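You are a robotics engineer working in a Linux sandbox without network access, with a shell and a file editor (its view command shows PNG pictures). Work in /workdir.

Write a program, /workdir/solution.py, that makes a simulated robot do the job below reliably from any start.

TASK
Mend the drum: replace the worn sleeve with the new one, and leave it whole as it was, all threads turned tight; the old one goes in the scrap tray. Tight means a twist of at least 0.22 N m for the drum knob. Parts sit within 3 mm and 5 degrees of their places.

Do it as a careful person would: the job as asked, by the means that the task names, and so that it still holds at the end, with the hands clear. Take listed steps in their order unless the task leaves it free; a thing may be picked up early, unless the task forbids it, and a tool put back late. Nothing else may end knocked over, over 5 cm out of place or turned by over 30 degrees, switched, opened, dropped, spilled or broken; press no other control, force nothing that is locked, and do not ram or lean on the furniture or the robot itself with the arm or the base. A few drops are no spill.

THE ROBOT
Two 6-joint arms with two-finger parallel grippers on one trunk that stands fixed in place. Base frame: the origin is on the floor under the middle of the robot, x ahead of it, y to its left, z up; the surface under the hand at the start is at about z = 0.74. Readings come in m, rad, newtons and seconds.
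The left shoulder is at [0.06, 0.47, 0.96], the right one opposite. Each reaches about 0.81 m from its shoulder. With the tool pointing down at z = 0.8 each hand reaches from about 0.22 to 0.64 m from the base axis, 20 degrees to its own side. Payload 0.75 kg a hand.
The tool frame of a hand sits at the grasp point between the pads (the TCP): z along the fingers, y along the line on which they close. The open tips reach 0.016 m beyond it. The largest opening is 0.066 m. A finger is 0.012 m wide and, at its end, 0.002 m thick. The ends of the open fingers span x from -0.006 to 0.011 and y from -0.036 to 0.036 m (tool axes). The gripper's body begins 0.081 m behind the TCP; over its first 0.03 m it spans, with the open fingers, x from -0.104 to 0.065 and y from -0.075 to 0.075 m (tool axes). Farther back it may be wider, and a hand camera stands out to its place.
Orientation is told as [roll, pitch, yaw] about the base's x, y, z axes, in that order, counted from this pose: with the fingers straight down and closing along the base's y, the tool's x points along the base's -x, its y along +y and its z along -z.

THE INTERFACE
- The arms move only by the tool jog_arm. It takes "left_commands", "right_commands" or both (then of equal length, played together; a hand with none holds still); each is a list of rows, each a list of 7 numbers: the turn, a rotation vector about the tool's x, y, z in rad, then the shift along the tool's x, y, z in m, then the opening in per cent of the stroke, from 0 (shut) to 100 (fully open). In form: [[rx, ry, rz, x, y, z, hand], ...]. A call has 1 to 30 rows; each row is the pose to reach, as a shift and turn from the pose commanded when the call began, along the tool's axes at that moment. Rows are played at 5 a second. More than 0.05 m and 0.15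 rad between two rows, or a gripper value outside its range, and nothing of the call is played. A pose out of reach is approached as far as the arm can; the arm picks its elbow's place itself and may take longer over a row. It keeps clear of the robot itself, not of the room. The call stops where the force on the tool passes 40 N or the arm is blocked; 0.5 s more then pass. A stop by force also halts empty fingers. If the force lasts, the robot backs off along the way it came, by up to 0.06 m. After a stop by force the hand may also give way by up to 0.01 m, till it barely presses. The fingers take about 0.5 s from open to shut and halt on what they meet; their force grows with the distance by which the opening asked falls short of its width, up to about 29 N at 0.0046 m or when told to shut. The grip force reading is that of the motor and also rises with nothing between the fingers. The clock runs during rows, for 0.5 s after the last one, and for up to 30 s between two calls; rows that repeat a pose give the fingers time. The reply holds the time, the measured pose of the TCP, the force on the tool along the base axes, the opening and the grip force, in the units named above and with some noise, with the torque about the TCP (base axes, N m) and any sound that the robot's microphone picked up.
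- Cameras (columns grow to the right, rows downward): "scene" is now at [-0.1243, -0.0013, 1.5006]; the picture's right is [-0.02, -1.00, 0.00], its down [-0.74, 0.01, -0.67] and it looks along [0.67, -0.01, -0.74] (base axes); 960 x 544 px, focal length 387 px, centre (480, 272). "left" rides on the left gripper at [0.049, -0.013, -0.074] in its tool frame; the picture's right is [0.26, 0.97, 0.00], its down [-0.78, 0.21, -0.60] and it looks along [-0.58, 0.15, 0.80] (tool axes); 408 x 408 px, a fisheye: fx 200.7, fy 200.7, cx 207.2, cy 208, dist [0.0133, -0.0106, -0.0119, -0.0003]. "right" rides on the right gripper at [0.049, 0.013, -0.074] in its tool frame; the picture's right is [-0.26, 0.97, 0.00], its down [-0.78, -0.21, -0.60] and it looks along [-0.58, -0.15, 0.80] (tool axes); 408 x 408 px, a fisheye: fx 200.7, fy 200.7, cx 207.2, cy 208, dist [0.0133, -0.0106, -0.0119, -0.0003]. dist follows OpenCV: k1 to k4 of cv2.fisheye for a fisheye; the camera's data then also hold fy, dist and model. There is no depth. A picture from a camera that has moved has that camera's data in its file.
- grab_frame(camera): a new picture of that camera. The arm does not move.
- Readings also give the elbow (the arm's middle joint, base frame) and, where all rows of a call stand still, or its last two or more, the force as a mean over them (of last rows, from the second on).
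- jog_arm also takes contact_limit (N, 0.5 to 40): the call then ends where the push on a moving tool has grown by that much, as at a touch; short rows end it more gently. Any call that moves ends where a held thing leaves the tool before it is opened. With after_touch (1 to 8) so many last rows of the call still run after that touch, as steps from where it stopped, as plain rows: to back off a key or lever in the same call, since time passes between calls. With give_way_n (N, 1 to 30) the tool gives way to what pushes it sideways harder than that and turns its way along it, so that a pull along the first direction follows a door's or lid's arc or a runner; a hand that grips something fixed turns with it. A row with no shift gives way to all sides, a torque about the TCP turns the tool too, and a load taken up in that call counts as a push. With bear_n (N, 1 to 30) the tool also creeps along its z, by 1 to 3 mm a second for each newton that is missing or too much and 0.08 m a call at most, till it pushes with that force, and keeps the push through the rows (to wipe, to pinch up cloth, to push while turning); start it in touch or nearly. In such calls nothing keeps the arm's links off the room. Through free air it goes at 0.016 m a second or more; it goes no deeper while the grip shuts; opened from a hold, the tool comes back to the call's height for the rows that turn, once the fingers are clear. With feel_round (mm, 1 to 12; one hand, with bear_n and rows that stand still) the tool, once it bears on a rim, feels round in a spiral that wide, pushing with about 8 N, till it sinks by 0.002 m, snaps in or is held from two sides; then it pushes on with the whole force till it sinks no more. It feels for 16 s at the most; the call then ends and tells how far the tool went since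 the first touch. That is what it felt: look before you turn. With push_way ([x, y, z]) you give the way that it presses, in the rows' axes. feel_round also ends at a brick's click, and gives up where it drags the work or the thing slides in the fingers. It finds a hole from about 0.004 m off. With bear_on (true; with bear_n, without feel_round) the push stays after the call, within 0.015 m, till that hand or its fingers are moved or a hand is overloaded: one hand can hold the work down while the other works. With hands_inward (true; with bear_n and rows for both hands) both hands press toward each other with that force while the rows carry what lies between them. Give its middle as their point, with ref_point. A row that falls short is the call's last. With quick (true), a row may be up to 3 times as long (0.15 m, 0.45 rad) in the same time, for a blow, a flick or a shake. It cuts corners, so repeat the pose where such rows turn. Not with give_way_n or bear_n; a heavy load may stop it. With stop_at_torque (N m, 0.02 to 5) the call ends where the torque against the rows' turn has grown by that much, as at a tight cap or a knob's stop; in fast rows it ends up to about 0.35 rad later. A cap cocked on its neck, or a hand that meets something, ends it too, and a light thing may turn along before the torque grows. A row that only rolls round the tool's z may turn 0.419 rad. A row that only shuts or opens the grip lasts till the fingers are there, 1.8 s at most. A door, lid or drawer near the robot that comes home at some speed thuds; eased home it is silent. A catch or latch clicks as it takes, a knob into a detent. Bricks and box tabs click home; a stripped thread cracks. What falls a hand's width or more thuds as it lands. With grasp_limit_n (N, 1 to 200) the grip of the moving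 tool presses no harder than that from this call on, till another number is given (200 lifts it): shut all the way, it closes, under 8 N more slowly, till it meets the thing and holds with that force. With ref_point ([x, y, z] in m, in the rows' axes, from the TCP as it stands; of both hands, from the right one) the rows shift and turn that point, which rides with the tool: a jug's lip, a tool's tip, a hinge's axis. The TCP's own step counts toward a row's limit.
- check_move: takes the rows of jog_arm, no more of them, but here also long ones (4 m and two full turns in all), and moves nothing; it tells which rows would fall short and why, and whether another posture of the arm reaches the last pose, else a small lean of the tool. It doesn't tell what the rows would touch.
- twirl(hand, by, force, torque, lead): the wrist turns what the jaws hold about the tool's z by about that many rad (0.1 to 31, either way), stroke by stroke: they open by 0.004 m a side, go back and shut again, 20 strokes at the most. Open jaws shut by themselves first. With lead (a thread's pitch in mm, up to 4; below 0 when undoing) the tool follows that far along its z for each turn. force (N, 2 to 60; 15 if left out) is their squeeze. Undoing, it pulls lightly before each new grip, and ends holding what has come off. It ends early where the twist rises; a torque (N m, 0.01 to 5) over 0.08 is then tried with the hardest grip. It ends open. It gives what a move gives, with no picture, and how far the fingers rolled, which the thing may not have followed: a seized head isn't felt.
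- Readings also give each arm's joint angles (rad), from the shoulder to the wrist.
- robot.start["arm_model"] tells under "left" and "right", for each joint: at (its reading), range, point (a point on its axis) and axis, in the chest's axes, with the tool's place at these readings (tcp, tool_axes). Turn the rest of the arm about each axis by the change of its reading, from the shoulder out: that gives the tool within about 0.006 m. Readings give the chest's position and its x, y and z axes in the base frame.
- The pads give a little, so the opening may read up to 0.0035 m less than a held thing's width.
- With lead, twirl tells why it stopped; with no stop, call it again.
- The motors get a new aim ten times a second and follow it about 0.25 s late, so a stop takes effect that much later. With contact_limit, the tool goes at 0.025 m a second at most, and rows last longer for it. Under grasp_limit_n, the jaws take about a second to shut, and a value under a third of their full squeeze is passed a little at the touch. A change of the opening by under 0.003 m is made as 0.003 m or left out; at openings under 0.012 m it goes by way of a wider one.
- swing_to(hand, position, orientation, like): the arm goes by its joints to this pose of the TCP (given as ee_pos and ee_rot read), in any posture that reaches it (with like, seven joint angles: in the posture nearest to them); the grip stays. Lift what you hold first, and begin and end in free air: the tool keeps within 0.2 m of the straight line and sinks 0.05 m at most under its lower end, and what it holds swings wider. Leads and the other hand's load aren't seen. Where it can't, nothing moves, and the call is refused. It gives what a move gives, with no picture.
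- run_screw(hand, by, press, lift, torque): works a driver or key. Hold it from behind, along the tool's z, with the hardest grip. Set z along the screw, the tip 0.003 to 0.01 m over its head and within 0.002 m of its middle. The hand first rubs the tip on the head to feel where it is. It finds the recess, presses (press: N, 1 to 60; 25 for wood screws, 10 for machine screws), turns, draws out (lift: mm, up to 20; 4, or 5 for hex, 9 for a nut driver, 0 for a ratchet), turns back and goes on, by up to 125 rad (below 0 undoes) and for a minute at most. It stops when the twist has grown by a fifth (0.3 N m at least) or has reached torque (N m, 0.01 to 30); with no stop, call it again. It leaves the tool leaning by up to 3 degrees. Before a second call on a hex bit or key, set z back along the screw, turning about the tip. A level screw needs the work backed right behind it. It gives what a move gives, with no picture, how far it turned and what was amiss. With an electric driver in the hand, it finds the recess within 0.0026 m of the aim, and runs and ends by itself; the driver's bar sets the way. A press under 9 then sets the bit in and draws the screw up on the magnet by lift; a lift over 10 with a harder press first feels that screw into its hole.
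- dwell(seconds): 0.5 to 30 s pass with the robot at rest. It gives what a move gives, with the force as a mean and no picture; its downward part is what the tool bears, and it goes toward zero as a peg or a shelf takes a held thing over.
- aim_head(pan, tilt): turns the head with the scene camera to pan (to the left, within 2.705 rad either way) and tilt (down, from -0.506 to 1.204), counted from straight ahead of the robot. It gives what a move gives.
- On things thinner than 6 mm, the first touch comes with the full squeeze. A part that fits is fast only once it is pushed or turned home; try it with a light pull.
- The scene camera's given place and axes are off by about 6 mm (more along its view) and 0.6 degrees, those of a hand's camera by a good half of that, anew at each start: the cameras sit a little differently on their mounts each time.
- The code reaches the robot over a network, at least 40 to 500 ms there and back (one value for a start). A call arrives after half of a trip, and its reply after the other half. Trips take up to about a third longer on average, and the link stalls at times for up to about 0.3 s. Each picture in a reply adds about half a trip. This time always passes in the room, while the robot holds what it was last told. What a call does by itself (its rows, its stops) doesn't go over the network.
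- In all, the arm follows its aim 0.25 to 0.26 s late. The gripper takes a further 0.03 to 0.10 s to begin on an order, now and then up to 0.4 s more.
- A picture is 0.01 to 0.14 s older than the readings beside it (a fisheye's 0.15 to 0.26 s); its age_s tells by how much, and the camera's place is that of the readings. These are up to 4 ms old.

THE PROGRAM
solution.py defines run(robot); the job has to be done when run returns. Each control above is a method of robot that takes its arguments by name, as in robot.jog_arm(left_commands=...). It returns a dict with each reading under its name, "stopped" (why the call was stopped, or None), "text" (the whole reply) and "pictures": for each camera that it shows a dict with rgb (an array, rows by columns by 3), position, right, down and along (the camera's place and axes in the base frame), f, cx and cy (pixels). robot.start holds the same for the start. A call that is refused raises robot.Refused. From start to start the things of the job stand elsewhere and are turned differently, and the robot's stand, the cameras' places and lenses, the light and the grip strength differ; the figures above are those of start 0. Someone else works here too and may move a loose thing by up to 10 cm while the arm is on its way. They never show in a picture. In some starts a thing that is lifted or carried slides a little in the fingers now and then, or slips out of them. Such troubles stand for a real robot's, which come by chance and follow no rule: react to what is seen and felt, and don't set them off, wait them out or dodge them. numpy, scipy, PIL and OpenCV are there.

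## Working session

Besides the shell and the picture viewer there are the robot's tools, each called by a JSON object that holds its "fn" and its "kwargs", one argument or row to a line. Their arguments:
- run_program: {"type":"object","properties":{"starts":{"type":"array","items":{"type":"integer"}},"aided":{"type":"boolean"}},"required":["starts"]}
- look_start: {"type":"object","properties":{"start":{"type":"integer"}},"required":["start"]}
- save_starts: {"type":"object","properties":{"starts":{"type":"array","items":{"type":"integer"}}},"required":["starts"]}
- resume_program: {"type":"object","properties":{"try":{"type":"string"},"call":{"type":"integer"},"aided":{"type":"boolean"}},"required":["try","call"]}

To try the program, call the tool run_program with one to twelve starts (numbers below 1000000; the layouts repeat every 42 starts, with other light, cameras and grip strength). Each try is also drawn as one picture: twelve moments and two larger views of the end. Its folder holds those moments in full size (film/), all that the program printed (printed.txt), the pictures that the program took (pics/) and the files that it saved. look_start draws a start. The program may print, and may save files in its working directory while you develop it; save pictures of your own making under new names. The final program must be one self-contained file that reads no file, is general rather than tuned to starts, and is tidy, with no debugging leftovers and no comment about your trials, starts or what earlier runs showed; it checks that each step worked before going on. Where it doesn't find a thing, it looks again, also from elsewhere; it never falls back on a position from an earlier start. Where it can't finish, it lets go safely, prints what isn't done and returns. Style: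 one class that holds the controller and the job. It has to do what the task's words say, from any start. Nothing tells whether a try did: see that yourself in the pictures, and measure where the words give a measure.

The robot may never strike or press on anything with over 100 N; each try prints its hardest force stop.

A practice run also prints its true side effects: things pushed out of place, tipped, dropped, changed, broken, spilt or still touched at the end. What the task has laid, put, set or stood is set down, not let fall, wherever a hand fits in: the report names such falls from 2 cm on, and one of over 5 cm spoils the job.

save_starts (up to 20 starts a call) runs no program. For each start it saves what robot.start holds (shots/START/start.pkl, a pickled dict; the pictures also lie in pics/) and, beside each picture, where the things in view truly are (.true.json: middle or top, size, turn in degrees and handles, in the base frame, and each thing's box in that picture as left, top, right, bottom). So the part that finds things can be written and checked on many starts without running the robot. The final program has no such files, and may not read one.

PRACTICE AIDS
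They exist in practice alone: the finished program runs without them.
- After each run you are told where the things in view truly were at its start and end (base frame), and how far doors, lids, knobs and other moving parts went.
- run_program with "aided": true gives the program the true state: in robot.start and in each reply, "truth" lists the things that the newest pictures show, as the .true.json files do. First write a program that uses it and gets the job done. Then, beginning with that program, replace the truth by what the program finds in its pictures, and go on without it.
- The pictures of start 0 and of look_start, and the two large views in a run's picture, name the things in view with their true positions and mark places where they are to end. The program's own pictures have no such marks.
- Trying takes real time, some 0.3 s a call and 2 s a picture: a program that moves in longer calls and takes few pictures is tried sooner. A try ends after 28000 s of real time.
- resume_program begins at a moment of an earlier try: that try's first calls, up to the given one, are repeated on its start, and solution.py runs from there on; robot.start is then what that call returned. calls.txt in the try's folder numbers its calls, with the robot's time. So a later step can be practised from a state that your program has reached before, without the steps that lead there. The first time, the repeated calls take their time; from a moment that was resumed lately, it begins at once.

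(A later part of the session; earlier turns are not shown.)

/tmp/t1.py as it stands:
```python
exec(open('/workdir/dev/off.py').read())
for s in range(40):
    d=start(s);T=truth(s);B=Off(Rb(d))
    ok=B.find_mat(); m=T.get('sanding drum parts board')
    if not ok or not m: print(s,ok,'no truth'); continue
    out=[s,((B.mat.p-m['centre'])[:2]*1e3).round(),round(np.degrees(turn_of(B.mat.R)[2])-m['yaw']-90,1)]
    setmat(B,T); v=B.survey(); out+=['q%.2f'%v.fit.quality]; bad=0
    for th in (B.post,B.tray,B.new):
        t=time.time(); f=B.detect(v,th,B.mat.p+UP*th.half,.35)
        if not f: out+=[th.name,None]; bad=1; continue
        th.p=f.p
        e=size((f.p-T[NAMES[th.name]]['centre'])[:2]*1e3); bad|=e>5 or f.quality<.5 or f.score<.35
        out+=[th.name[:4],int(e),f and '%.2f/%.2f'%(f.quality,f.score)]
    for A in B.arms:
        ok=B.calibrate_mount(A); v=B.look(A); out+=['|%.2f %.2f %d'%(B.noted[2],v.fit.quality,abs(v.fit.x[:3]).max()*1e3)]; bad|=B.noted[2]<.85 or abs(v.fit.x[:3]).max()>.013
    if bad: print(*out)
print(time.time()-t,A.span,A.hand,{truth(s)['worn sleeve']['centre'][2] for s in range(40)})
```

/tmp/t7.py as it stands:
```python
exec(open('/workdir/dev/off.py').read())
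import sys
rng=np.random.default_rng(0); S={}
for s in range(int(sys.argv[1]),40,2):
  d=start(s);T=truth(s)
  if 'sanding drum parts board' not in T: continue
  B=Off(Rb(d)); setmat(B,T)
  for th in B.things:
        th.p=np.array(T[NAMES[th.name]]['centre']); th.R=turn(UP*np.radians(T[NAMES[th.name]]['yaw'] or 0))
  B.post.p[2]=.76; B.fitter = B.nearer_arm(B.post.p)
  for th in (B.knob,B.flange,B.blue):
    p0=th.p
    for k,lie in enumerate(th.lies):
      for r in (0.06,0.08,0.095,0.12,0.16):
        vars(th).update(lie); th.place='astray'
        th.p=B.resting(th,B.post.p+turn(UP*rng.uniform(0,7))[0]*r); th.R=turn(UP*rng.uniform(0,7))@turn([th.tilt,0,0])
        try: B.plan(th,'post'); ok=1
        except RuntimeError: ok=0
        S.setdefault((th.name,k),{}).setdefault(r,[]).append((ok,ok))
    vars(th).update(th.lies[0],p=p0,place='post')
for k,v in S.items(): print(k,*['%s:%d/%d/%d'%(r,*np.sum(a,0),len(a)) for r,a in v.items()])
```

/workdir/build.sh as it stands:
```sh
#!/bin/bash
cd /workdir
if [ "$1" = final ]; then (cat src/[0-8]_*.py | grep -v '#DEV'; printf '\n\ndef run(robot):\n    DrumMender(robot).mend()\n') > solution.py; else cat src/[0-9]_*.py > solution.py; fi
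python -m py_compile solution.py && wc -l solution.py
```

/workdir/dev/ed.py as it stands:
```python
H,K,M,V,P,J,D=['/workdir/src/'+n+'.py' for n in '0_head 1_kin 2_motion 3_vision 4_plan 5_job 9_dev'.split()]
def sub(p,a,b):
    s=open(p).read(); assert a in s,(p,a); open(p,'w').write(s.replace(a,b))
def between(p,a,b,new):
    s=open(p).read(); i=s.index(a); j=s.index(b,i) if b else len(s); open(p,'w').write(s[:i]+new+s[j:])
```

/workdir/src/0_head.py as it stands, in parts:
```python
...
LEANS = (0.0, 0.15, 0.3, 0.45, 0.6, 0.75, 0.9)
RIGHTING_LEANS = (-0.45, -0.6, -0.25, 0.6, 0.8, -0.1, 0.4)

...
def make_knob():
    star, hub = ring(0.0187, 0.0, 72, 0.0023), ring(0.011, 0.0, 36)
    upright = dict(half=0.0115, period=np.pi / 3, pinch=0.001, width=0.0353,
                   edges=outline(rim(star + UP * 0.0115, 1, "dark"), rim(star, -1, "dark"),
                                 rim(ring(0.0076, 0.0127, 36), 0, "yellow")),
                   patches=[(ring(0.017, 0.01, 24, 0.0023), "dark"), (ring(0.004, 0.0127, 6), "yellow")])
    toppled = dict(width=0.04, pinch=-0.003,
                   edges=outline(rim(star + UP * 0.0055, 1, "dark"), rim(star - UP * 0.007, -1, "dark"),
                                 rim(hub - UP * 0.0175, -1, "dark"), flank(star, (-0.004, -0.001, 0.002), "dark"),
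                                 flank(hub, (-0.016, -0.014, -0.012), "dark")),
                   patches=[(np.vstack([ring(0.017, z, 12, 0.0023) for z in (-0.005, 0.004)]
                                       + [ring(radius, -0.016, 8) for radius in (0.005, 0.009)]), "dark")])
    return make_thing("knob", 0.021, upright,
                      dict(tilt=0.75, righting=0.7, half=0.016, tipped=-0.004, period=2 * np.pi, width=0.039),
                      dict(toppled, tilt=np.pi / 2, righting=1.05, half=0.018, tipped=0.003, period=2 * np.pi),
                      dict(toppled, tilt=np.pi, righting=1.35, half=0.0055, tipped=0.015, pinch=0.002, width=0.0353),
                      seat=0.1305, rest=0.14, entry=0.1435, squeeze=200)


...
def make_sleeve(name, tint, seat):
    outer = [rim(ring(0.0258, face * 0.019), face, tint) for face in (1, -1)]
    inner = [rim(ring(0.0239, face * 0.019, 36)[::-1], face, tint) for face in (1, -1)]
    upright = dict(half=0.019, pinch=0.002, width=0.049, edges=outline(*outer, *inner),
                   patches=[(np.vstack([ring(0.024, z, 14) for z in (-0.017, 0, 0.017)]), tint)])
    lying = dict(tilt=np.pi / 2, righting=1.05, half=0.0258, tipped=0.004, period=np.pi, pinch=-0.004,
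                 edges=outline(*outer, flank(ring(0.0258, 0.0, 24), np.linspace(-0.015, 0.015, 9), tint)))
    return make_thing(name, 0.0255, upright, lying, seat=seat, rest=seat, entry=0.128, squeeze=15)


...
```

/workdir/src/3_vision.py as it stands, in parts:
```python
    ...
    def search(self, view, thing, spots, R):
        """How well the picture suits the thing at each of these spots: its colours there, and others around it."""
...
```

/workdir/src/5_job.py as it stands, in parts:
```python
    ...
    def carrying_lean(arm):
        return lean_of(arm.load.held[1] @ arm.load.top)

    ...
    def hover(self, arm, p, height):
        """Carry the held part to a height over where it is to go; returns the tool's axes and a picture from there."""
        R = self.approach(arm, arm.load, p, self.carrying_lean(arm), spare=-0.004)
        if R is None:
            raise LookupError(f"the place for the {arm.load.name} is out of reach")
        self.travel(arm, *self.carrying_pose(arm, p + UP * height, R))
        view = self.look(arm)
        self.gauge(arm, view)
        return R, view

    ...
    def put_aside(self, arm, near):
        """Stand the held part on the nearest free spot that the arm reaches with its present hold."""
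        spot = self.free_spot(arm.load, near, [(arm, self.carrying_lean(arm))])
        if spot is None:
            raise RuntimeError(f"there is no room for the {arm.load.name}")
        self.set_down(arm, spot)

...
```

```bash
cd /workdir && cat > /tmp/e.py <<'EOF'
exec(open('dev/ed.py').read())
sub(H,"righting=1.05, half=0.018, tipped=0.003","righting=0.85, half=0.018, tipped=0.003")
sub(H,"righting=1.05, half=0.0258, tipped=0.004","righting=0.85, half=0.0258, tipped=0.0055")
sub(H,"(-0.45, -0.6, -0.25, 0.6, 0.8, -0.1, 0.4)","(-0.3, 0.45, -0.45, 0.6, -0.15, 0.3, -0.6, 0.15)")
sub(J,", self.carrying_lean(arm), spare=-0.004)",", self.carrying_lean(arm))")
EOF
python /tmp/e.py; grep -n "can_serve\|free_spots\|mat_margin\|fallen\|THREAD\|self.park\|take_stock\|is None" src/*.py; timeout 500 python /tmp/t7.py 0; ./build.sh; python -m pyflakes solution.py 2>&1 | head
```

```text
src/3_vision.py:16:        if view.dist is None:
src/3_vision.py:262:        """The best fit of the thing within span of a place, or None. A part that has fallen may lie in any way."""
src/3_vision.py:263:        step, fallen = thing.radius / 6, bool(thing.seat) and thing.place in ("lost", "astray")
src/3_vision.py:268:        spread = [step, step, 0.003, 0.06 * fallen, 0.06 * fallen, 0.15]
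src/3_vision.py:269:        fits = [Bag(**dict(vars(fit), lie=lie)) for lie in thing.lies[:None if fallen else 1]
src/5_job.py:10:            if R is None or thing.tilt != tilt:
src/5_job.py:68:        if R is None:
src/5_job.py:77:        thing, in_tray = arm.load, spot is None
src/5_job.py:106:        if spot is None:
src/5_job.py:173:            if spot is None and goal == "post":
('knob', 0) 0.06:14/14/20 0.08:13/13/20 0.095:18/18/20 0.12:19/19/20 0.16:19/19/20
('knob', 1) 0.06:7/7/20 0.08:3/3/20 0.095:4/4/20 0.12:13/13/20 0.16:12/12/20
('knob', 2) 0.06:3/3/20 0.08:1/1/20 0.095:5/5/20 0.12:13/13/20 0.16:13/13/20
('knob', 3) 0.06:4/4/20 0.08:16/16/20 0.095:16/16/20 0.12:18/18/20 0.16:20/20/20
('flange', 0) 0.06:13/13/20 0.08:16/16/20 0.095:17/17/20 0.12:20/20/20 0.16:20/20/20
('blue sleeve', 0) 0.06:19/19/20 0.08:17/17/20 0.095:20/20/20 0.12:20/20/20 0.16:20/20/20
('blue sleeve', 1) 0.06:10/10/20 0.08:3/3/20 0.095:14/14/20 0.12:20/20/20 0.16:18/18/20
1321 solution.py
python3.13: No module named pyflakes
```

```bash
cd /workdir && sed -i 's/B.find_mat()/B.find_mat(0,0)/; s/th.p=f.p/B.record(th,f)/; s/A.span,//' /tmp/t1.py && timeout 550 python /tmp/t1.py
```

```text
7 True no truth
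10 [-1.  2.] 0.3 q0.78 post 4 0.81/0.55 scra 1 0.96/0.91 new  6 0.57/0.93 |0.99 0.66 6 |0.99 0.47 3
13 True no truth
19 [-0. 22.] -0.4 q0.58 post 1 0.83/0.57 scra 1 0.85/0.95 new  3 0.63/0.95 |1.00 0.60 5 |1.00 0.28 14
20 [18. 14.] -0.4 q0.73 post 3 0.82/0.57 scra 17 0.90/0.86 new  3 0.67/0.95 |0.96 0.72 11 |1.00 0.52 7
22 [13. -2.] -0.3 q0.64 post 3 0.83/0.55 scra 3 0.96/0.97 new  5 0.68/0.92 |0.96 0.76 5 |1.00 0.54 5
25 [ 8. -8.] -0.9 q0.63 post 1 0.83/0.58 scra 1 0.86/0.93 new  2 0.67/0.95 |0.99 0.54 3 |1.00 0.38 26
27 [-11.  -4.] 0.4 q0.74 post 4 0.85/0.58 scra 1 0.78/0.73 new  5 0.64/0.93 |1.00 0.72 1 |1.00 0.49 3
32 [ 2. 12.] -0.1 q0.81 post 4 0.82/0.58 scra 232 0.56/0.55 new  4 0.58/0.93 |0.99 0.73 4 |0.97 0.69 7
35 [-5. -6.] -0.2 q0.56 post 2 0.83/0.56 scra 1 0.99/0.88 new  3 0.73/0.96 |1.00 0.47 16 |1.00 0.27 6
38 [-6. -0.] 0.1 q0.58 post 2 0.86/0.54 scra 1 0.83/0.88 new  5 0.69/0.92 |1.00 0.48 6 |1.00 0.45 3
0.7201330661773682 0.1998078326793021 {0.801}
```

{"fn": "run_program", "kwargs": {
  "starts": [9,16,39,7],
  "aided": true
}}

```text
start 9: the program ran to its end; ended at 352 s after 281 calls; force stops 0; side effects: none; picture: runs/019_start9/film.png
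truly, at the start (base frame, m): drum setting post middle [0.336, 0.125, 0.816], turned -47.0 degrees; wide steel flange middle [0.336, 0.125, 0.779], turned -47.0 degrees; new sleeve middle [0.361, 0.293, 0.769], turned 34.0 degrees; blue fine sleeve middle [0.336, 0.125, 0.839], turned -47.0 degrees; thick alloy flange middle [0.336, 0.125, 0.864], turned -47.0 degrees; drum knob middle [0.336, 0.125, 0.88], turned -47.0 degrees; worn sleeve middle [0.336, 0.125, 0.801], turned -47.0 degrees; scrap tray top [0.432, -0.191, 0.754], turned -92.0 degrees; sanding drum parts board middle [0.382, 0.061, 0.745], turned -92.0 degrees; scrap tray middle [0.432, -0.191, 0.764], turned -92.0 degrees
truly, at the end (base frame, m): drum setting post middle [0.336, 0.124, 0.816], turned -47.0 degrees; wide steel flange middle [0.336, 0.124, 0.779], turned -47.0 degrees; new sleeve middle [0.361, 0.293, 0.769], turned 34.0 degrees; blue fine sleeve middle [0.337, 0.124, 0.839], turned -47.0 degrees; thick alloy flange middle [0.336, 0.124, 0.864], turned -37.0 degrees; drum knob middle [0.269, 0.248, 0.761], turned -177.0 degrees; worn sleeve middle [0.336, 0.124, 0.801], turned -47.0 degrees; scrap tray top [0.432, -0.191, 0.754], turned -92.0 degrees; scrap tray middle [0.432, -0.191, 0.764], turned -92.0 degrees
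TROUBLE 131 LookupError('the fingers missed the flange')
TROUBLE 147 LookupError('the fingers missed the flange')
TROUBLE 165 LookupError('the fingers missed the flange')
TROUBLE 181 LookupError('the fingers missed the flange')
TROUBLE 197 LookupError('the fingers missed the flange')
TROUBLE 213 LookupError('the fingers missed the flange')
TROUBLE 229 LookupError('the fingers missed the flange')
TROUBLE 245 LookupError('the fingers missed the flange')
TROUBLE 261 LookupError('the fingers missed the flange')
TROUBLE 277 LookupError('the fingers missed the flange')
Stopped, as the fingers missed the flange. Not done: take the flange off; take the blue sleeve off; put the worn sleeve in the tray; fit the new sleeve; put the blue sleeve back; put the flange back; screw the knob tight.
TROUBLE 278 RuntimeError(LookupError('the fingers missed the flange'))

start 16: the program ran to its end; ended at 815 s after 609 calls; force stops 0; side effects: none; picture: runs/019_start16/film.png
truly, at the start (base frame, m): drum setting post middle [0.388, 0.088, 0.816], turned -108.0 degrees; wide steel flange middle [0.388, 0.088, 0.779], turned -108.0 degrees; new sleeve middle [0.552, 0.071, 0.769], turned -57.0 degrees; blue fine sleeve middle [0.388, 0.088, 0.839], turned -108.0 degrees; thick alloy flange middle [0.388, 0.088, 0.864], turned -108.0 degrees; drum knob middle [0.388, 0.088, 0.88], turned -108.0 degrees; worn sleeve middle [0.388, 0.088, 0.801], turned -108.0 degrees; scrap tray top [0.483, -0.184, 0.754], turned -91.0 degrees; sanding drum parts board middle [0.428, 0.067, 0.745], turned -91.0 degrees; scrap tray middle [0.483, -0.184, 0.764], turned -91.0 degrees
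truly, at the end (base frame, m): drum setting post middle [0.391, 0.086, 0.816], turned -108.0 degrees; wide steel flange middle [0.391, 0.086, 0.779], turned -108.0 degrees; new sleeve middle [0.391, 0.086, 0.801], turned -101.0 degrees; blue fine sleeve middle [0.391, 0.086, 0.839], turned -117.0 degrees; thick alloy flange middle [0.391, 0.086, 0.863], turned -97.0 degrees; drum knob middle [0.391, 0.086, 0.88], turned -25.0 degrees; worn sleeve middle [0.482, -0.183, 0.773], turned -167.0 degrees; scrap tray top [0.483, -0.184, 0.754], turned -91.0 degrees; scrap tray middle [0.483, -0.184, 0.764], turned -91.0 degrees
TROUBLE 142 LookupError('the fingers missed the flange')
The drum is mended, and the worn sleeve is in the scrap tray.

start 39: the program ran to its end; ended at 792 s after 657 calls; force stops 0; side effects: none; picture: runs/019_start39/film.png
truly, at the start (base frame, m): drum setting post middle [0.457, -0.066, 0.816], turned -111.0 degrees; wide steel flange middle [0.457, -0.066, 0.779], turned -111.0 degrees; new sleeve middle [0.526, 0.264, 0.769], turned -118.0 degrees; blue fine sleeve middle [0.457, -0.066, 0.839], turned -111.0 degrees; thick alloy flange middle [0.457, -0.066, 0.864], turned -111.0 degrees; drum knob middle [0.457, -0.066, 0.88], turned -111.0 degrees; worn sleeve middle [0.457, -0.066, 0.801], turned -111.0 degrees; scrap tray top [0.502, -0.23, 0.754], turned -91.0 degrees; sanding drum parts board middle [0.447, 0.021, 0.745], turned -91.0 degrees; scrap tray middle [0.502, -0.23, 0.764], turned -91.0 degrees
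truly, at the end (base frame, m): drum setting post middle [0.458, -0.064, 0.816], turned -112.0 degrees; wide steel flange middle [0.458, -0.064, 0.779], turned -118.0 degrees; rubber drum core middle [0.458, -0.064, 0.82], turned -120.0 degrees; new sleeve middle [0.458, -0.064, 0.801], turned 179.0 degrees; blue fine sleeve middle [0.459, -0.063, 0.839], turned -120.0 degrees; thick alloy flange middle [0.458, -0.064, 0.863], turned -121.0 degrees; drum knob middle [0.458, -0.064, 0.88], turned -48.0 degrees; worn sleeve middle [0.503, -0.23, 0.773], turned -128.0 degrees; scrap tray top [0.503, -0.23, 0.754], turned -91.0 degrees; scrap tray middle [0.503, -0.23, 0.764], turned -91.0 degrees
TROUBLE 148 LookupError('the fingers missed the flange')
TROUBLE 164 LookupError('the fingers missed the flange')
TROUBLE 182 LookupError('the fingers missed the flange')
TROUBLE 202 LookupError('the fingers missed the flange')
TROUBLE 220 LookupError('the flange slipped out of the fingers')
The drum is mended, and the worn sleeve is in the scrap tray.

start 7: the program ran to its end; ended at 651 s after 449 calls; force stops 0; side effects: none; picture: runs/019_start7/film.png
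truly, at the start (base frame, m): drum setting post middle [0.317, 0.21, 0.816], turned -38.0 degrees; wide steel flange middle [0.317, 0.21, 0.779], turned -38.0 degrees; new sleeve middle [0.383, 0.416, 0.769], turned -94.0 degrees; blue fine sleeve middle [0.317, 0.21, 0.839], turned -38.0 degrees; thick alloy flange middle [0.317, 0.21, 0.864], turned -38.0 degrees; drum knob middle [0.317, 0.21, 0.88], turned -38.0 degrees; worn sleeve middle [0.317, 0.21, 0.801], turned -38.0 degrees; scrap tray top [0.374, -0.064, 0.754], turned -90.0 degrees
truly, at the end (base frame, m): drum setting post middle [0.314, 0.21, 0.816], turned -38.0 degrees; wide steel flange middle [0.314, 0.21, 0.779], turned -41.0 degrees; new sleeve middle [0.314, 0.209, 0.801], turned -129.0 degrees; blue fine sleeve middle [0.314, 0.21, 0.839], turned -42.0 degrees; thick alloy flange middle [0.314, 0.21, 0.864], turned -59.0 degrees; drum knob middle [0.373, 0.18, 0.77], turned -159.0 degrees; worn sleeve middle [0.374, -0.066, 0.773], turned -52.0 degrees; scrap tray top [0.374, -0.064, 0.754], turned -90.0 degrees; sanding drum parts board middle [0.313, 0.185, 0.745], turned -90.0 degrees; blue work t-shirt middle [0.662, 0.48, 0.784], its own corners (two of the hem, then the upper outer ends) [[0.568, 0.472, 0.743], [0.672, 0.498, 0.742], [0.581, 0.351, 0.752], [0.593, 0.539, 0.741]], the middle of its top edge [0.772, 0.448, 0.745], 12% lying open
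TROUBLE 130 LookupError('the fingers missed the flange')
TROUBLE 146 LookupError('the fingers missed the flange')
TROUBLE 162 LookupError('the fingers missed the flange')
TROUBLE 179 LookupError('the flange slipped out of the fingers')
TROUBLE 414 LookupError('the knob is not where it was')
Stopped, as the knob is nowhere to be seen. Not done: screw the knob tight.
TROUBLE 447 RuntimeError('the knob is nowhere to be seen')
```

```bash
cd /workdir && grep -B5 -A1 "gripped flange" runs/019_start9/notes.txt | head -16 | cut -c1-200; grep "gripped flange" runs/019_start{16,39,7}/notes.txt runs/015_start9/notes.txt | cut -c1-200; grep -h ONPOST runs/019*/notes.txt; tail -22 runs/019_start7/notes.txt | cut -c1-330
```

```text
116 t183   pic19 m0.29 knob [263.5 245.4 759.7] q0.81 true [0.269, 0.248, 0.761] -177.0 0
119 t186 PLAN flange mat left 0.0 [0.285 0.345 0.755]
122 t191   pic21 m0.59 post [332.1 121.2 759.8] q0.76 true [0.336, 0.124, 0.816] -47.0 0
125 t193   pic22 m0.60 post [332.1 121.6 760. ] q0.69 true [0.336, 0.124, 0.816] -47.0 0
129 t197   pic23 m0.47 post [332.  121.9 759.4] q0.72 true [0.336, 0.124, 0.816] -47.0 0
131 t200 gripped flange [333.2 120.3 885.7] [-0.2 -0.2] roll 0.000 w 0.0091 Fz 10.6 Tz 0.08
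131 t200 TROUBLE LookupError('the fingers missed the flange') ['attempt', 'bring', 'pick', 'hold']
132 t200 TRUTH post [0.336, 0.124, 0.816] -47.0 0; scrap tray [0.432, -0.191, 0.764] -92.0 0; knob [0.269, 0.248, 0.761] -177.0 0; flange [0.337, 0.124, 0.863] -36.0 0; blue sleeve [0.337, 0.124, 0.83
135 t203 PLAN flange mat left 0.0 [0.285 0.345 0.755]
138 t206   pic25 m0.60 post [332.1 121.3 759.8] q0.78 true [0.336, 0.124, 0.816] -47.0 0
141 t209   pic26 m0.58 post [332.  121.1 759.8] q0.69 true [0.336, 0.124, 0.816] -47.0 0
145 t213   pic27 m0.48 post [332.1 121.8 760. ] q0.74 true [0.336, 0.124, 0.816] -47.0 0
147 t216 gripped flange [333.3 120.3 885.7] [-0.1 -0.2] roll 0.001 w 0.0091 Fz 10.7 Tz 0.04
147 t216 TROUBLE LookupError('the fingers missed the flange') ['attempt', 'bring', 'pick', 'hold']
148 t216 TRUTH post [0.336, 0.124, 0.816] -47.0 0; scrap tray [0.432, -0.191, 0.764] -92.0 0; knob [0.269, 0.248, 0.761] -177.0 0; flange [0.337, 0.124, 0.863] -37.0 0; blue sleeve [0.337, 0.124, 0.83
151 t218 PLAN flange mat left 0.0 [0.285 0.345 0.755]
runs/019_start16/notes.txt:142 t210 gripped flange [378.3  76.1 886.4] [-0.2 -0.3] roll 0.005 w 0.0093 Fz 8.1 Tz 0.07
runs/019_start16/notes.txt:158 t226 gripped flange [378.2  76.3 884.5] [ 0.2 -0.1] roll -0.002 w 0.0512 Fz 8.2 Tz 0.01
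runs/019_start16/notes.txt:372 t513 gripped flange [437.7 198.2 767. ] [-0.   0.2] roll -0.003 w 0.0512 Fz 10.2 Tz -0.09
runs/019_start39/notes.txt:148 t201 gripped flange [460.6 -70.2 889.5] [6.1 5.8] roll 0.002 w 0.0093 Fz -0.3 Tz 0.02
runs/019_start39/notes.txt:164 t215 gripped flange [461.6 -69.4 888.4] [6.2 5.9] roll 0.001 w 0.0093 Fz 11.6 Tz 0.02
runs/019_start39/notes.txt:182 t230 gripped flange [461.5 -69.9 888.5] [6.1 6.1] roll 0.002 w 0.0093 Fz 4.2 Tz -0.01
runs/019_start39/notes.txt:202 t248 gripped flange [462.4 -68.8 888.5] [6.3 5.8] roll 0.000 w 0.0093 Fz 6.9 Tz 0.09
runs/019_start39/notes.txt:219 t263 gripped flange [462.5 -69.2 887.5] [6.5 6.1] roll -0.006 w 0.051 Fz 3.1 Tz 0.01
runs/019_start39/notes.txt:239 t283 gripped flange [461.7 -70.5 878.9] [6. 6.] roll 0.004 w 0.0513 Fz 1.3 Tz -0.01
runs/019_start39/notes.txt:417 t506 gripped flange [ 368.5 -280.9  768.7] [7.2 4.6] roll 0.008 w 0.0513 Fz 13.4 Tz 0.02
runs/019_start7/notes.txt:130 t204 gripped flange [321.7 208.5 885.5] [0.2 0.1] roll -0.005 w 0.0093 Fz 7.7 Tz -0.05
runs/019_start7/notes.txt:146 t221 gripped flange [320.6 209.6 885.5] [0.2 0.1] roll 0.001 w 0.0093 Fz 8.5 Tz -0.08
runs/019_start7/notes.txt:162 t238 gripped flange [321.  208.9 885.6] [0.2 0.1] roll -0.006 w 0.0093 Fz 7.6 Tz -0.05
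runs/019_start7/notes.txt:178 t255 gripped flange [320.5 208.8 885.2] [0.3 0. ] roll 0.004 w 0.0512 Fz 4.4 Tz 0.03
runs/019_start7/notes.txt:198 t279 gripped flange [319.4 209.1 880.7] [ 0.1 -0.1] roll -0.002 w 0.0515 Fz 4.6 Tz 0.0
runs/019_start7/notes.txt:341 t481 gripped flange [384.2 316.7 767.1] [ 0.3 -0. ] roll -0.003 w 0.0515 Fz 6.8 Tz 0.08
runs/015_start9/notes.txt:132 t200 gripped flange [333.  119.5 875.9] [ 0.  -0.4] roll -0.005 w 0.0524 Fz 7.3 Tz -0.01
runs/015_start9/notes.txt:318 t460 gripped flange [427.2 239.6 767. ] [ 0.  -0.1] roll -0.000 w 0.0524 Fz 5.6 Tz 0.03
320 t449 ONPOST new sleeve 0.002044836843759272 0.0005684610937915985 0.44047619047619047
358 t497 ONPOST blue sleeve 0.003506871444707599 0.001324248523219069 0.6309523809523809
421 t573 ONPOST flange 0.0015337838601404558 0.0002988176318253092 0.953125
225 t270 ONPOST flange 0.0022279364756106895 0.0010599742636796651 0.9375
370 t455 ONPOST new sleeve 0.0026199889817377017 0.0006608129589854578 0.4166666666666667
403 t492 ONPOST blue sleeve 0.003858624565365204 0.0015297029897640198 0.6190476190476191
459 t556 ONPOST flange 0.0015530913557364329 0.0008297995792369472 0.96875
184 t262 ONPOST flange 0.004332725365534182 0.0011748732101931642 0.921875
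294 t419 ONPOST new sleeve 0.0014869885053032036 0.001248413301685656 0.47619047619047616
327 t464 ONPOST blue sleeve 0.004094921843595362 0.0015278820762423954 0.6547619047619048
376 t526 ONPOST flange 0.0007797110871587826 0.0004910510256032575 0.953125
419 t585 ONPOST knob -0.0048246567008333185 0.00038234531841106485 0.25
415 t576 TRUTH post [0.314, 0.21, 0.816] -38.0 0; scrap tray [0.374, -0.064, 0.764] -90.0 0; knob [0.373, 0.18, 0.77] -159.0 151; flange [0.314, 0.21, 0.864] -59.0 0; blue sleeve [0.314, 0.21, 0.839] -42.0 0; worn sleeve [0.374, -0.066, 0.773] -52.0 0; new sleeve [0.314, 0.209, 0.801] -129.0 0;
419 t585   pic92 m0.28 post [318.2 209.  758.8] q0.74 true [0.314, 0.21, 0.816] -38.0 0
419 t585   pic92 m0.28 knob [318.4 209.3 884. ] q0.25 true [0.373, 0.18, 0.77] -159.0 151
419 t585 ONPOST knob -0.0048246567008333185 0.00038234531841106485 0.25
425 t597   pic94 m0.29 knob [279.7 184.6 782.5] q0.29 true [0.373, 0.18, 0.77] -159.0 151
425 t597 FIND [0.371 0.178 0.772] 0.5866164565086365 1.5707963267948966
428 t602   pic95 m0.28 knob [293.5 185.6 778.8] q0.33 true [0.373, 0.18, 0.77] -159.0 151
428 t602 FIND [0.318 0.21  0.893] 0.6000413298606873 1.5707963267948966
431 t608   pic96 m0.23 knob [279.  185.5 782.9] q0.34 true [0.373, 0.18, 0.77] -159.0 151
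431 t608 FIND [0.257 0.186 0.75 ] 0.5335520505905151 1.5707963267948966
434 t614   pic97 m0.59 knob [370.6 185.3 779.4] q0.40 true [0.373, 0.18, 0.77] -159.0 151
434 t614 FIND [0.457 0.184 0.75 ] 0.6925866007804871 1.5707963267948966
437 t622   pic98 m0.41 knob [200.9 464.7 769.5] q0.28 true [0.373, 0.18, 0.77] -159.0 151
437 t622 FIND [0.26  0.466 0.75 ] 0.5958839058876038 1.5707963267948966
440 t628   pic99 m0.81 knob [559.1 479.9 751.5] q0.42 true [0.373, 0.18, 0.77] -159.0 151
440 t628 FIND [0.46  0.464 0.75 ] 0.2863598108291626 0.0
444 t638   pic100 m0.27 knob [311.  -51.4 764. ] q0.88 true [0.373, 0.18, 0.77] -159.0 151
444 t638 FIND [ 0.255 -0.094  0.75 ] 0.3237237334251404 0.75
447 t644   pic101 m0.16 knob [ 389.7 -134.4  764.3] q0.47 true [0.373, 0.18, 0.77] -159.0 151
447 t644 FIND [ 0.455 -0.096  0.75 ] 0.4007391333580017 0.75
447 t644 TROUBLE RuntimeError('the knob is nowhere to be seen') ['mend', 'attempt', 'find']
448 t644 TRUTH post [0.314, 0.21, 0.816] -38.0 0; scrap tray [0.374, -0.064, 0.764] -90.0 0; knob [0.373, 0.18, 0.77] -159.0 151; flange [0.314, 0.21, 0.864] -59.0 0; blue sleeve [0.314, 0.21, 0.839] -42.0 0; worn sleeve [0.374, -0.066, 0.773] -52.0 0; new sleeve [0.314, 0.209, 0.801] -129.0 0;
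```

```bash
cd /workdir && grep -A32 "PLAN knob post" runs/019_start7/notes.txt | cut -c1-200; cat dev/mont.py; python dev/mont.py 4 0.9 019_start7:86,87,88,89,90,91,94,97
```

```text
378 t528 PLAN knob post left 0.0 None
381 t533   pic84 m0.49 knob [294.  347.7 760.9] q0.72 true [0.288, 0.347, 0.761] -147.0 0
384 t536   pic85 m0.46 knob [294.2 347.6 760.3] q0.81 true [0.288, 0.347, 0.761] -147.0 0
388 t540   pic86 m0.43 knob [294.3 347.6 759.7] q0.73 true [0.288, 0.347, 0.761] -147.0 0
391 t544 gripped knob [293.  346.6 770.2] [-0.1  0.2] roll 0.013 w 0.0352 Fz 0.7 Tz -0.08
394 t547   pic87 m0.38 knob [294.7 346.  777. ] q0.61 true [0.288, 0.346, 0.779] -146.0 0 held [-1.7  0.4 11.4] [1.3 0.4]
397 t552   pic88 m0.35 knob [317.8 206.2 906.1] q0.75 true [0.315, 0.207, 0.907] -165.0 1 held [-0.8 -0.  10.7] [-0.3  1.6]
397 t552   pic88 m0.35 post [318.3 209.8 759.3] q0.76 true [0.314, 0.21, 0.816] -38.0 0
400 t555   pic89 m0.22 knob [318.5 210.3 895.5] q0.70 true [0.315, 0.211, 0.896] -165.0 1 held [-0.6 -0.2 10.6] [-0.8  2. ]
400 t555   pic89 m0.22 post [317.9 209.9 759.4] q0.74 true [0.314, 0.21, 0.816] -38.0 0
400 t555 over [318.  210.7 906.1] [1.1 1. ] roll 0.003 w 0.0352 Fz -2.5 Tz 0.04 load-post [  0.5   0.4 895.5]
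401 t558 work 0.1361 [319.1 211.3 902.5] [2.2 0.7] roll -0.001 w 0.0355 Fz 23.1 Tz -0.08 load-post [  1.8   1.  892. ]
402 t559 work 0.1386 [319.2 211.1 902.3] [2.3 0.6] roll -0.001 w 0.0355 Fz 16.6 Tz -0.13 load-post [  2.    0.7 891.7]
406 t564   pic90 m0.46 post [318.1 209.6 759.8] q0.72 true [0.314, 0.21, 0.816] -38.0 0
406 t564   pic90 m0.46 knob [323.4 211.1 892.8] q0.50 true [0.319, 0.212, 0.892] -165.0 12
410 t571 screw 12.5 [323.7 207.3 902.4] [-0.3 -0.9] roll -2.575 w 0.0355 Fz 11.4 Tz -0.06
411 t572 HEARD ['heard: thud'] [0.4, -1.9, 5.9]
414 t576   pic91 m0.30 post [318.1 210.  760.2] q0.64 true [0.314, 0.21, 0.816] -38.0 0
414 t576   pic91 m0.30 knob [316.2 213.2 884.1] q0.16 true [0.373, 0.18, 0.77] -159.0 151
414 t576 TROUBLE LookupError('the knob is not where it was') ['attempt', 'screw', 'seize_knob', 'locate']
415 t576 TRUTH post [0.314, 0.21, 0.816] -38.0 0; scrap tray [0.374, -0.064, 0.764] -90.0 0; knob [0.373, 0.18, 0.77] -159.0 151; flange [0.314, 0.21, 0.864] -59.0 0; blue sleeve [0.314, 0.21, 0.839] 
419 t585   pic92 m0.28 post [318.2 209.  758.8] q0.74 true [0.314, 0.21, 0.816] -38.0 0
419 t585   pic92 m0.28 knob [318.4 209.3 884. ] q0.25 true [0.373, 0.18, 0.77] -159.0 151
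419 t585 ONPOST knob -0.0048246567008333185 0.00038234531841106485 0.25
425 t597   pic94 m0.29 knob [279.7 184.6 782.5] q0.29 true [0.373, 0.18, 0.77] -159.0 151
425 t597 FIND [0.371 0.178 0.772] 0.5866164565086365 1.5707963267948966
428 t602   pic95 m0.28 knob [293.5 185.6 778.8] q0.33 true [0.373, 0.18, 0.77] -159.0 151
428 t602 FIND [0.318 0.21  0.893] 0.6000413298606873 1.5707963267948966
431 t608   pic96 m0.23 knob [279.  185.5 782.9] q0.34 true [0.373, 0.18, 0.77] -159.0 151
431 t608 FIND [0.257 0.186 0.75 ] 0.5335520505905151 1.5707963267948966
434 t614   pic97 m0.59 knob [370.6 185.3 779.4] q0.40 true [0.373, 0.18, 0.77] -159.0 151
434 t614 FIND [0.457 0.184 0.75 ] 0.6925866007804871 1.5707963267948966
437 t622   pic98 m0.41 knob [200.9 464.7 769.5] q0.28 true [0.373, 0.18, 0.77] -159.0 151
import sys,cv2,numpy as np,pickle
# mont.py cols scale run:idx,idx ...
cols=int(sys.argv[1]);k=float(sys.argv[2]);ims=[]
for a in sys.argv[3:]:
    d,idx=a.split(':'); L=pickle.load(open('/workdir/runs/'+d+'/log.pkl','rb'))['log']
    for n in idx.split(','):
        im=L[int(n)]['pic']['rgb'][:,:,::-1]
        if im.shape[0]>408: im=im[100:508,276:684]
        im=cv2.resize(im,None,fx=k,fy=k,interpolation=cv2.INTER_CUBIC); cv2.putText(im,d[9:]+':'+str(int(n)%len(L)),(5,25),0,0.7,(0,255,255),2); ims.append(im)
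while len(ims)%cols: ims.append(ims[0]*0)
cv2.imwrite('/workdir/v/z.png',np.vstack([np.hstack(ims[i:i+cols]) for i in range(0,len(ims),cols)]))
```

View /workdir/v/z.png

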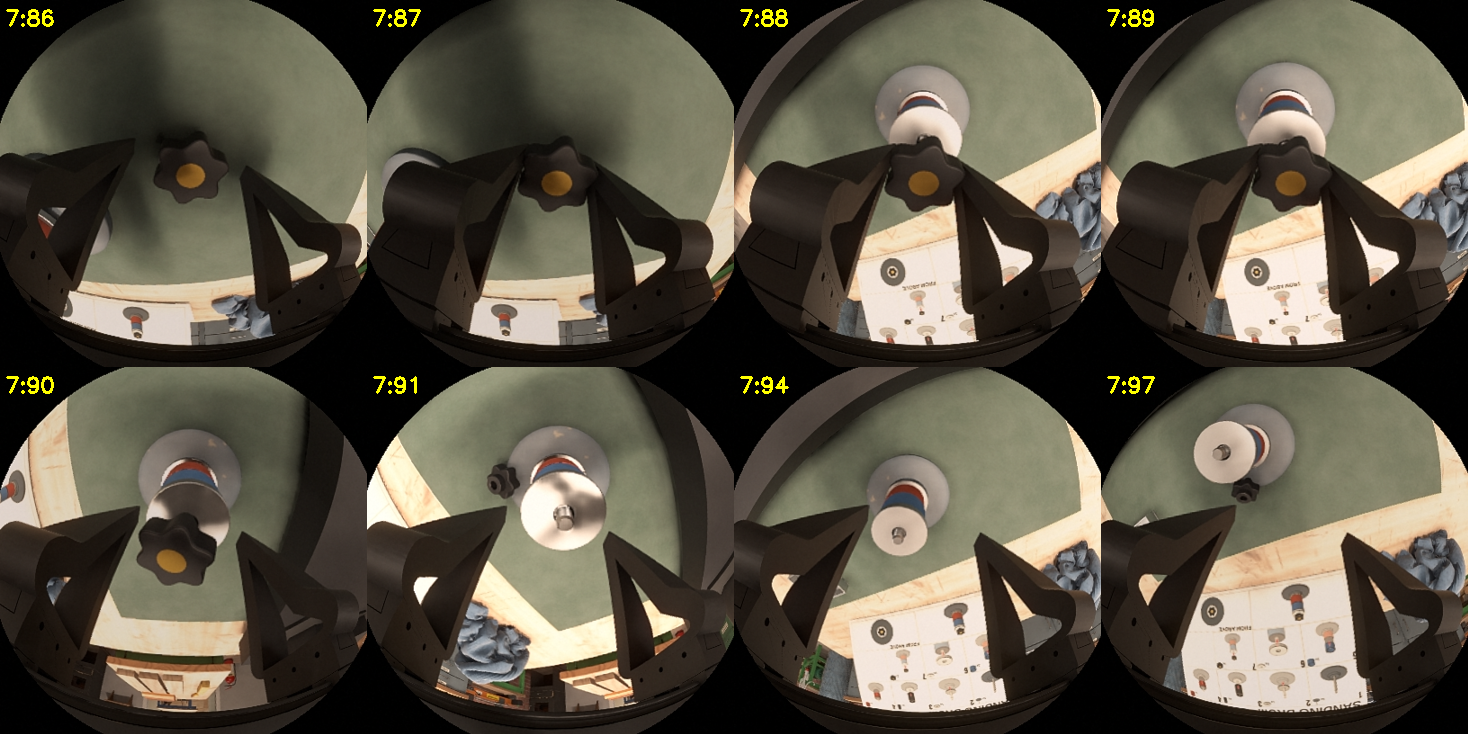

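```bash
cd /workdir && cat > /tmp/kn.py <<'EOF'
import re,glob,sys,numpy as np
for f in sorted(glob.glob('runs/'+sys.argv[1]+'/notes.txt')):
    s=open(f).read(); i=s.rfind('PLAN knob post')
    if i<0: continue
    o=[f[5:-10]]; pz=0; n=0
    for l in s[i:].split('\n'):
        m=re.search(r' post \[([^\]]*)\] q',l)
        if m: pz=float(m[1].split()[2])
        m=re.search(r'(over|work).* Fz (\S+).*load-post \[([^\]]*)\]',l)
        if m: v=np.array(m[3].split(),float); o.append('%s(%.1f,%.1f h%.1f F%.0f)'%(m[1][0],v[0],v[1],v[2]-pz+10,float(m[2])))
        m=re.search(r'knob \[([^\]]*)\] q(\S+) true \[([^\]]*)\] \S+ (\d+)$',l)
        if m and len(o)>1 and n<3: o.append('| %s t%s q%s'%(m[3].split()[2][2:],m[4],m[2]))
        m=re.search(r'screw (\S+)',l)
        if m and n<3: o.append('g'+m[1]); n+=1
    print(*o)
EOF
python /tmp/kn.py '01[3459]_*'
```

```text
013_start6 o(0.4,0.4 h146.5 F-1) w(0.3,-0.4 h139.1 F10) | 889 t0 q0.88 g-0.75 | 888 t0 q0.86 g-1.41 | 887 t0 q0.81 g-2.08
014_start2 o(-0.2,-0.5 h146.5 F-2) w(0.3,0.1 h139.3 F14) | 889 t0 q0.85 g8.8 | 888 t0 q0.86 g8.1 | 887 t0 q0.87 g6.6
014_start24 o(0.5,0.6 h145.5 F2) w(3.4,-1.4 h144.8 F18) w(-1.2,1.1 h143.9 F-2) w(-0.0,0.1 h140.2 F1) | 889 t0 q0.94 g9.1 | 889 t0 q0.88 g8.7 | 888 t0 q0.82 g8.2
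014_start3 o(0.4,-1.5 h145.2 F1) w(0.7,0.8 h139.2 F16) | 889 t0 q0.89 g8.4 | 888 t0 q0.94 g7.6 | 887 t0 q0.90 g6.9
014_start5 o(0.3,0.3 h147.5 F-8) w(1.3,1.2 h142.8 F11) w(0.8,-0.6 h142.3 F2) | 889 t0 q0.95 g8.4 | 888 t0 q0.94 g7.0 | 887 t0 q0.94 g5.9
014_start7 o(0.2,-0.4 h145.6 F-3) w(0.0,0.1 h139.4 F16) | 889 t0 q0.88 g9.2 | 888 t0 q0.91 g7.8 | 887 t0 q0.88 g7.1
014_start8 o(-0.3,0.3 h145.2 F-3) w(0.3,-0.3 h137.9 F16) | 889 t0 q0.96 g8.6 | 888 t0 q0.96 g7.6 | 887 t0 q0.98 g6.3
015_start11 o(-0.2,0.3 h145.9 F-11) w(0.3,0.1 h139.3 F19) | 889 t0 q0.94 g8.8 | 888 t0 q0.96 g7.4 | 887 t0 q0.94 g6.5
015_start12 o(0.2,0.1 h146.6 F-7) w(0.8,-0.4 h142.3 F20) | 889 t0 q0.91 g8.7 | 888 t0 q0.92 g7.7 | 887 t0 q0.91 g6.4
015_start13 o(-0.2,0.7 h145.8 F6) w(0.3,-0.1 h138.8 F19) | 889 t0 q0.91 g8.9 | 888 t0 q0.95 g7.8 | 887 t0 q0.94 g6.5
015_start17 o(-0.2,0.2 h146.6 F-1) w(-0.2,-0.2 h138.8 F9) | 889 t0 q0.96 g8.8 | 888 t0 q0.91 g7.6 | 887 t0 q0.89 g6.6
015_start23 o(0.0,0.3 h145.3 F5) w(0.2,-0.0 h138.1 F16) | 889 t0 q0.94 g7.9 | 888 t0 q0.95 g7.3 | 887 t0 q0.97 g6.1
015_start24 o(-0.5,0.2 h143.0 F-10) w(-0.4,0.3 h140.4 F18) | 889 t0 q0.91 g9.6 | 889 t0 q0.88 g9.2 | 888 t0 q0.89 g8.1
015_start26 o(0.3,0.6 h145.4 F2) w(1.3,1.1 h142.7 F18) w(-0.0,0.3 h138.1 F0) | 889 t0 q0.97 g8.4 | 888 t0 q0.82 g7.2 | 887 t0 q0.83 g6.4
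015_start30 o(0.4,0.5 h147.3 F1) w(-0.1,-0.4 h138.2 F8) | 889 t0 q0.88 g8.4 | 888 t0 q0.88 g7.5 | 887 t0 q0.86 g6.1
015_start4 o(-0.6,0.5 h145.4 F5) w(-0.2,0.5 h138.6 F9) | 889 t0 q0.94 g8.5 | 888 t0 q0.93 g7.3 | 887 t0 q0.89 g6.0
019_start16 o(-0.9,3.1 h143.8 F-2) w(0.2,-0.3 h139.3 F13) | 889 t0 q0.91 g8.6 | 888 t0 q0.89 g7.6 | 887 t0 q0.90 g6.6
019_start39 o(-0.3,-0.4 h146.9 F-0) w(-0.1,0.6 h139.0 F3) | 889 t0 q0.92 g8.3 | 888 t0 q0.92 g7.7 | 887 t0 q0.91 g7.0
019_start7 o(0.5,0.4 h146.1 F-2) w(1.8,1.0 h142.6 F23) w(2.0,0.7 h142.3 F17) | 892 t12 q0.50 g12.5 | 77 t151 q0.16 | 77 t151 q0.25 | 77 t151 q0.29 | 77 t151 q0.33 | 77 t151 q0.34 | 77 t151 q0.40 | 77 t151 q0.28 | 77 t151 q0.42 | 77 t151 q0.88 | 77 t151 q0.47
```

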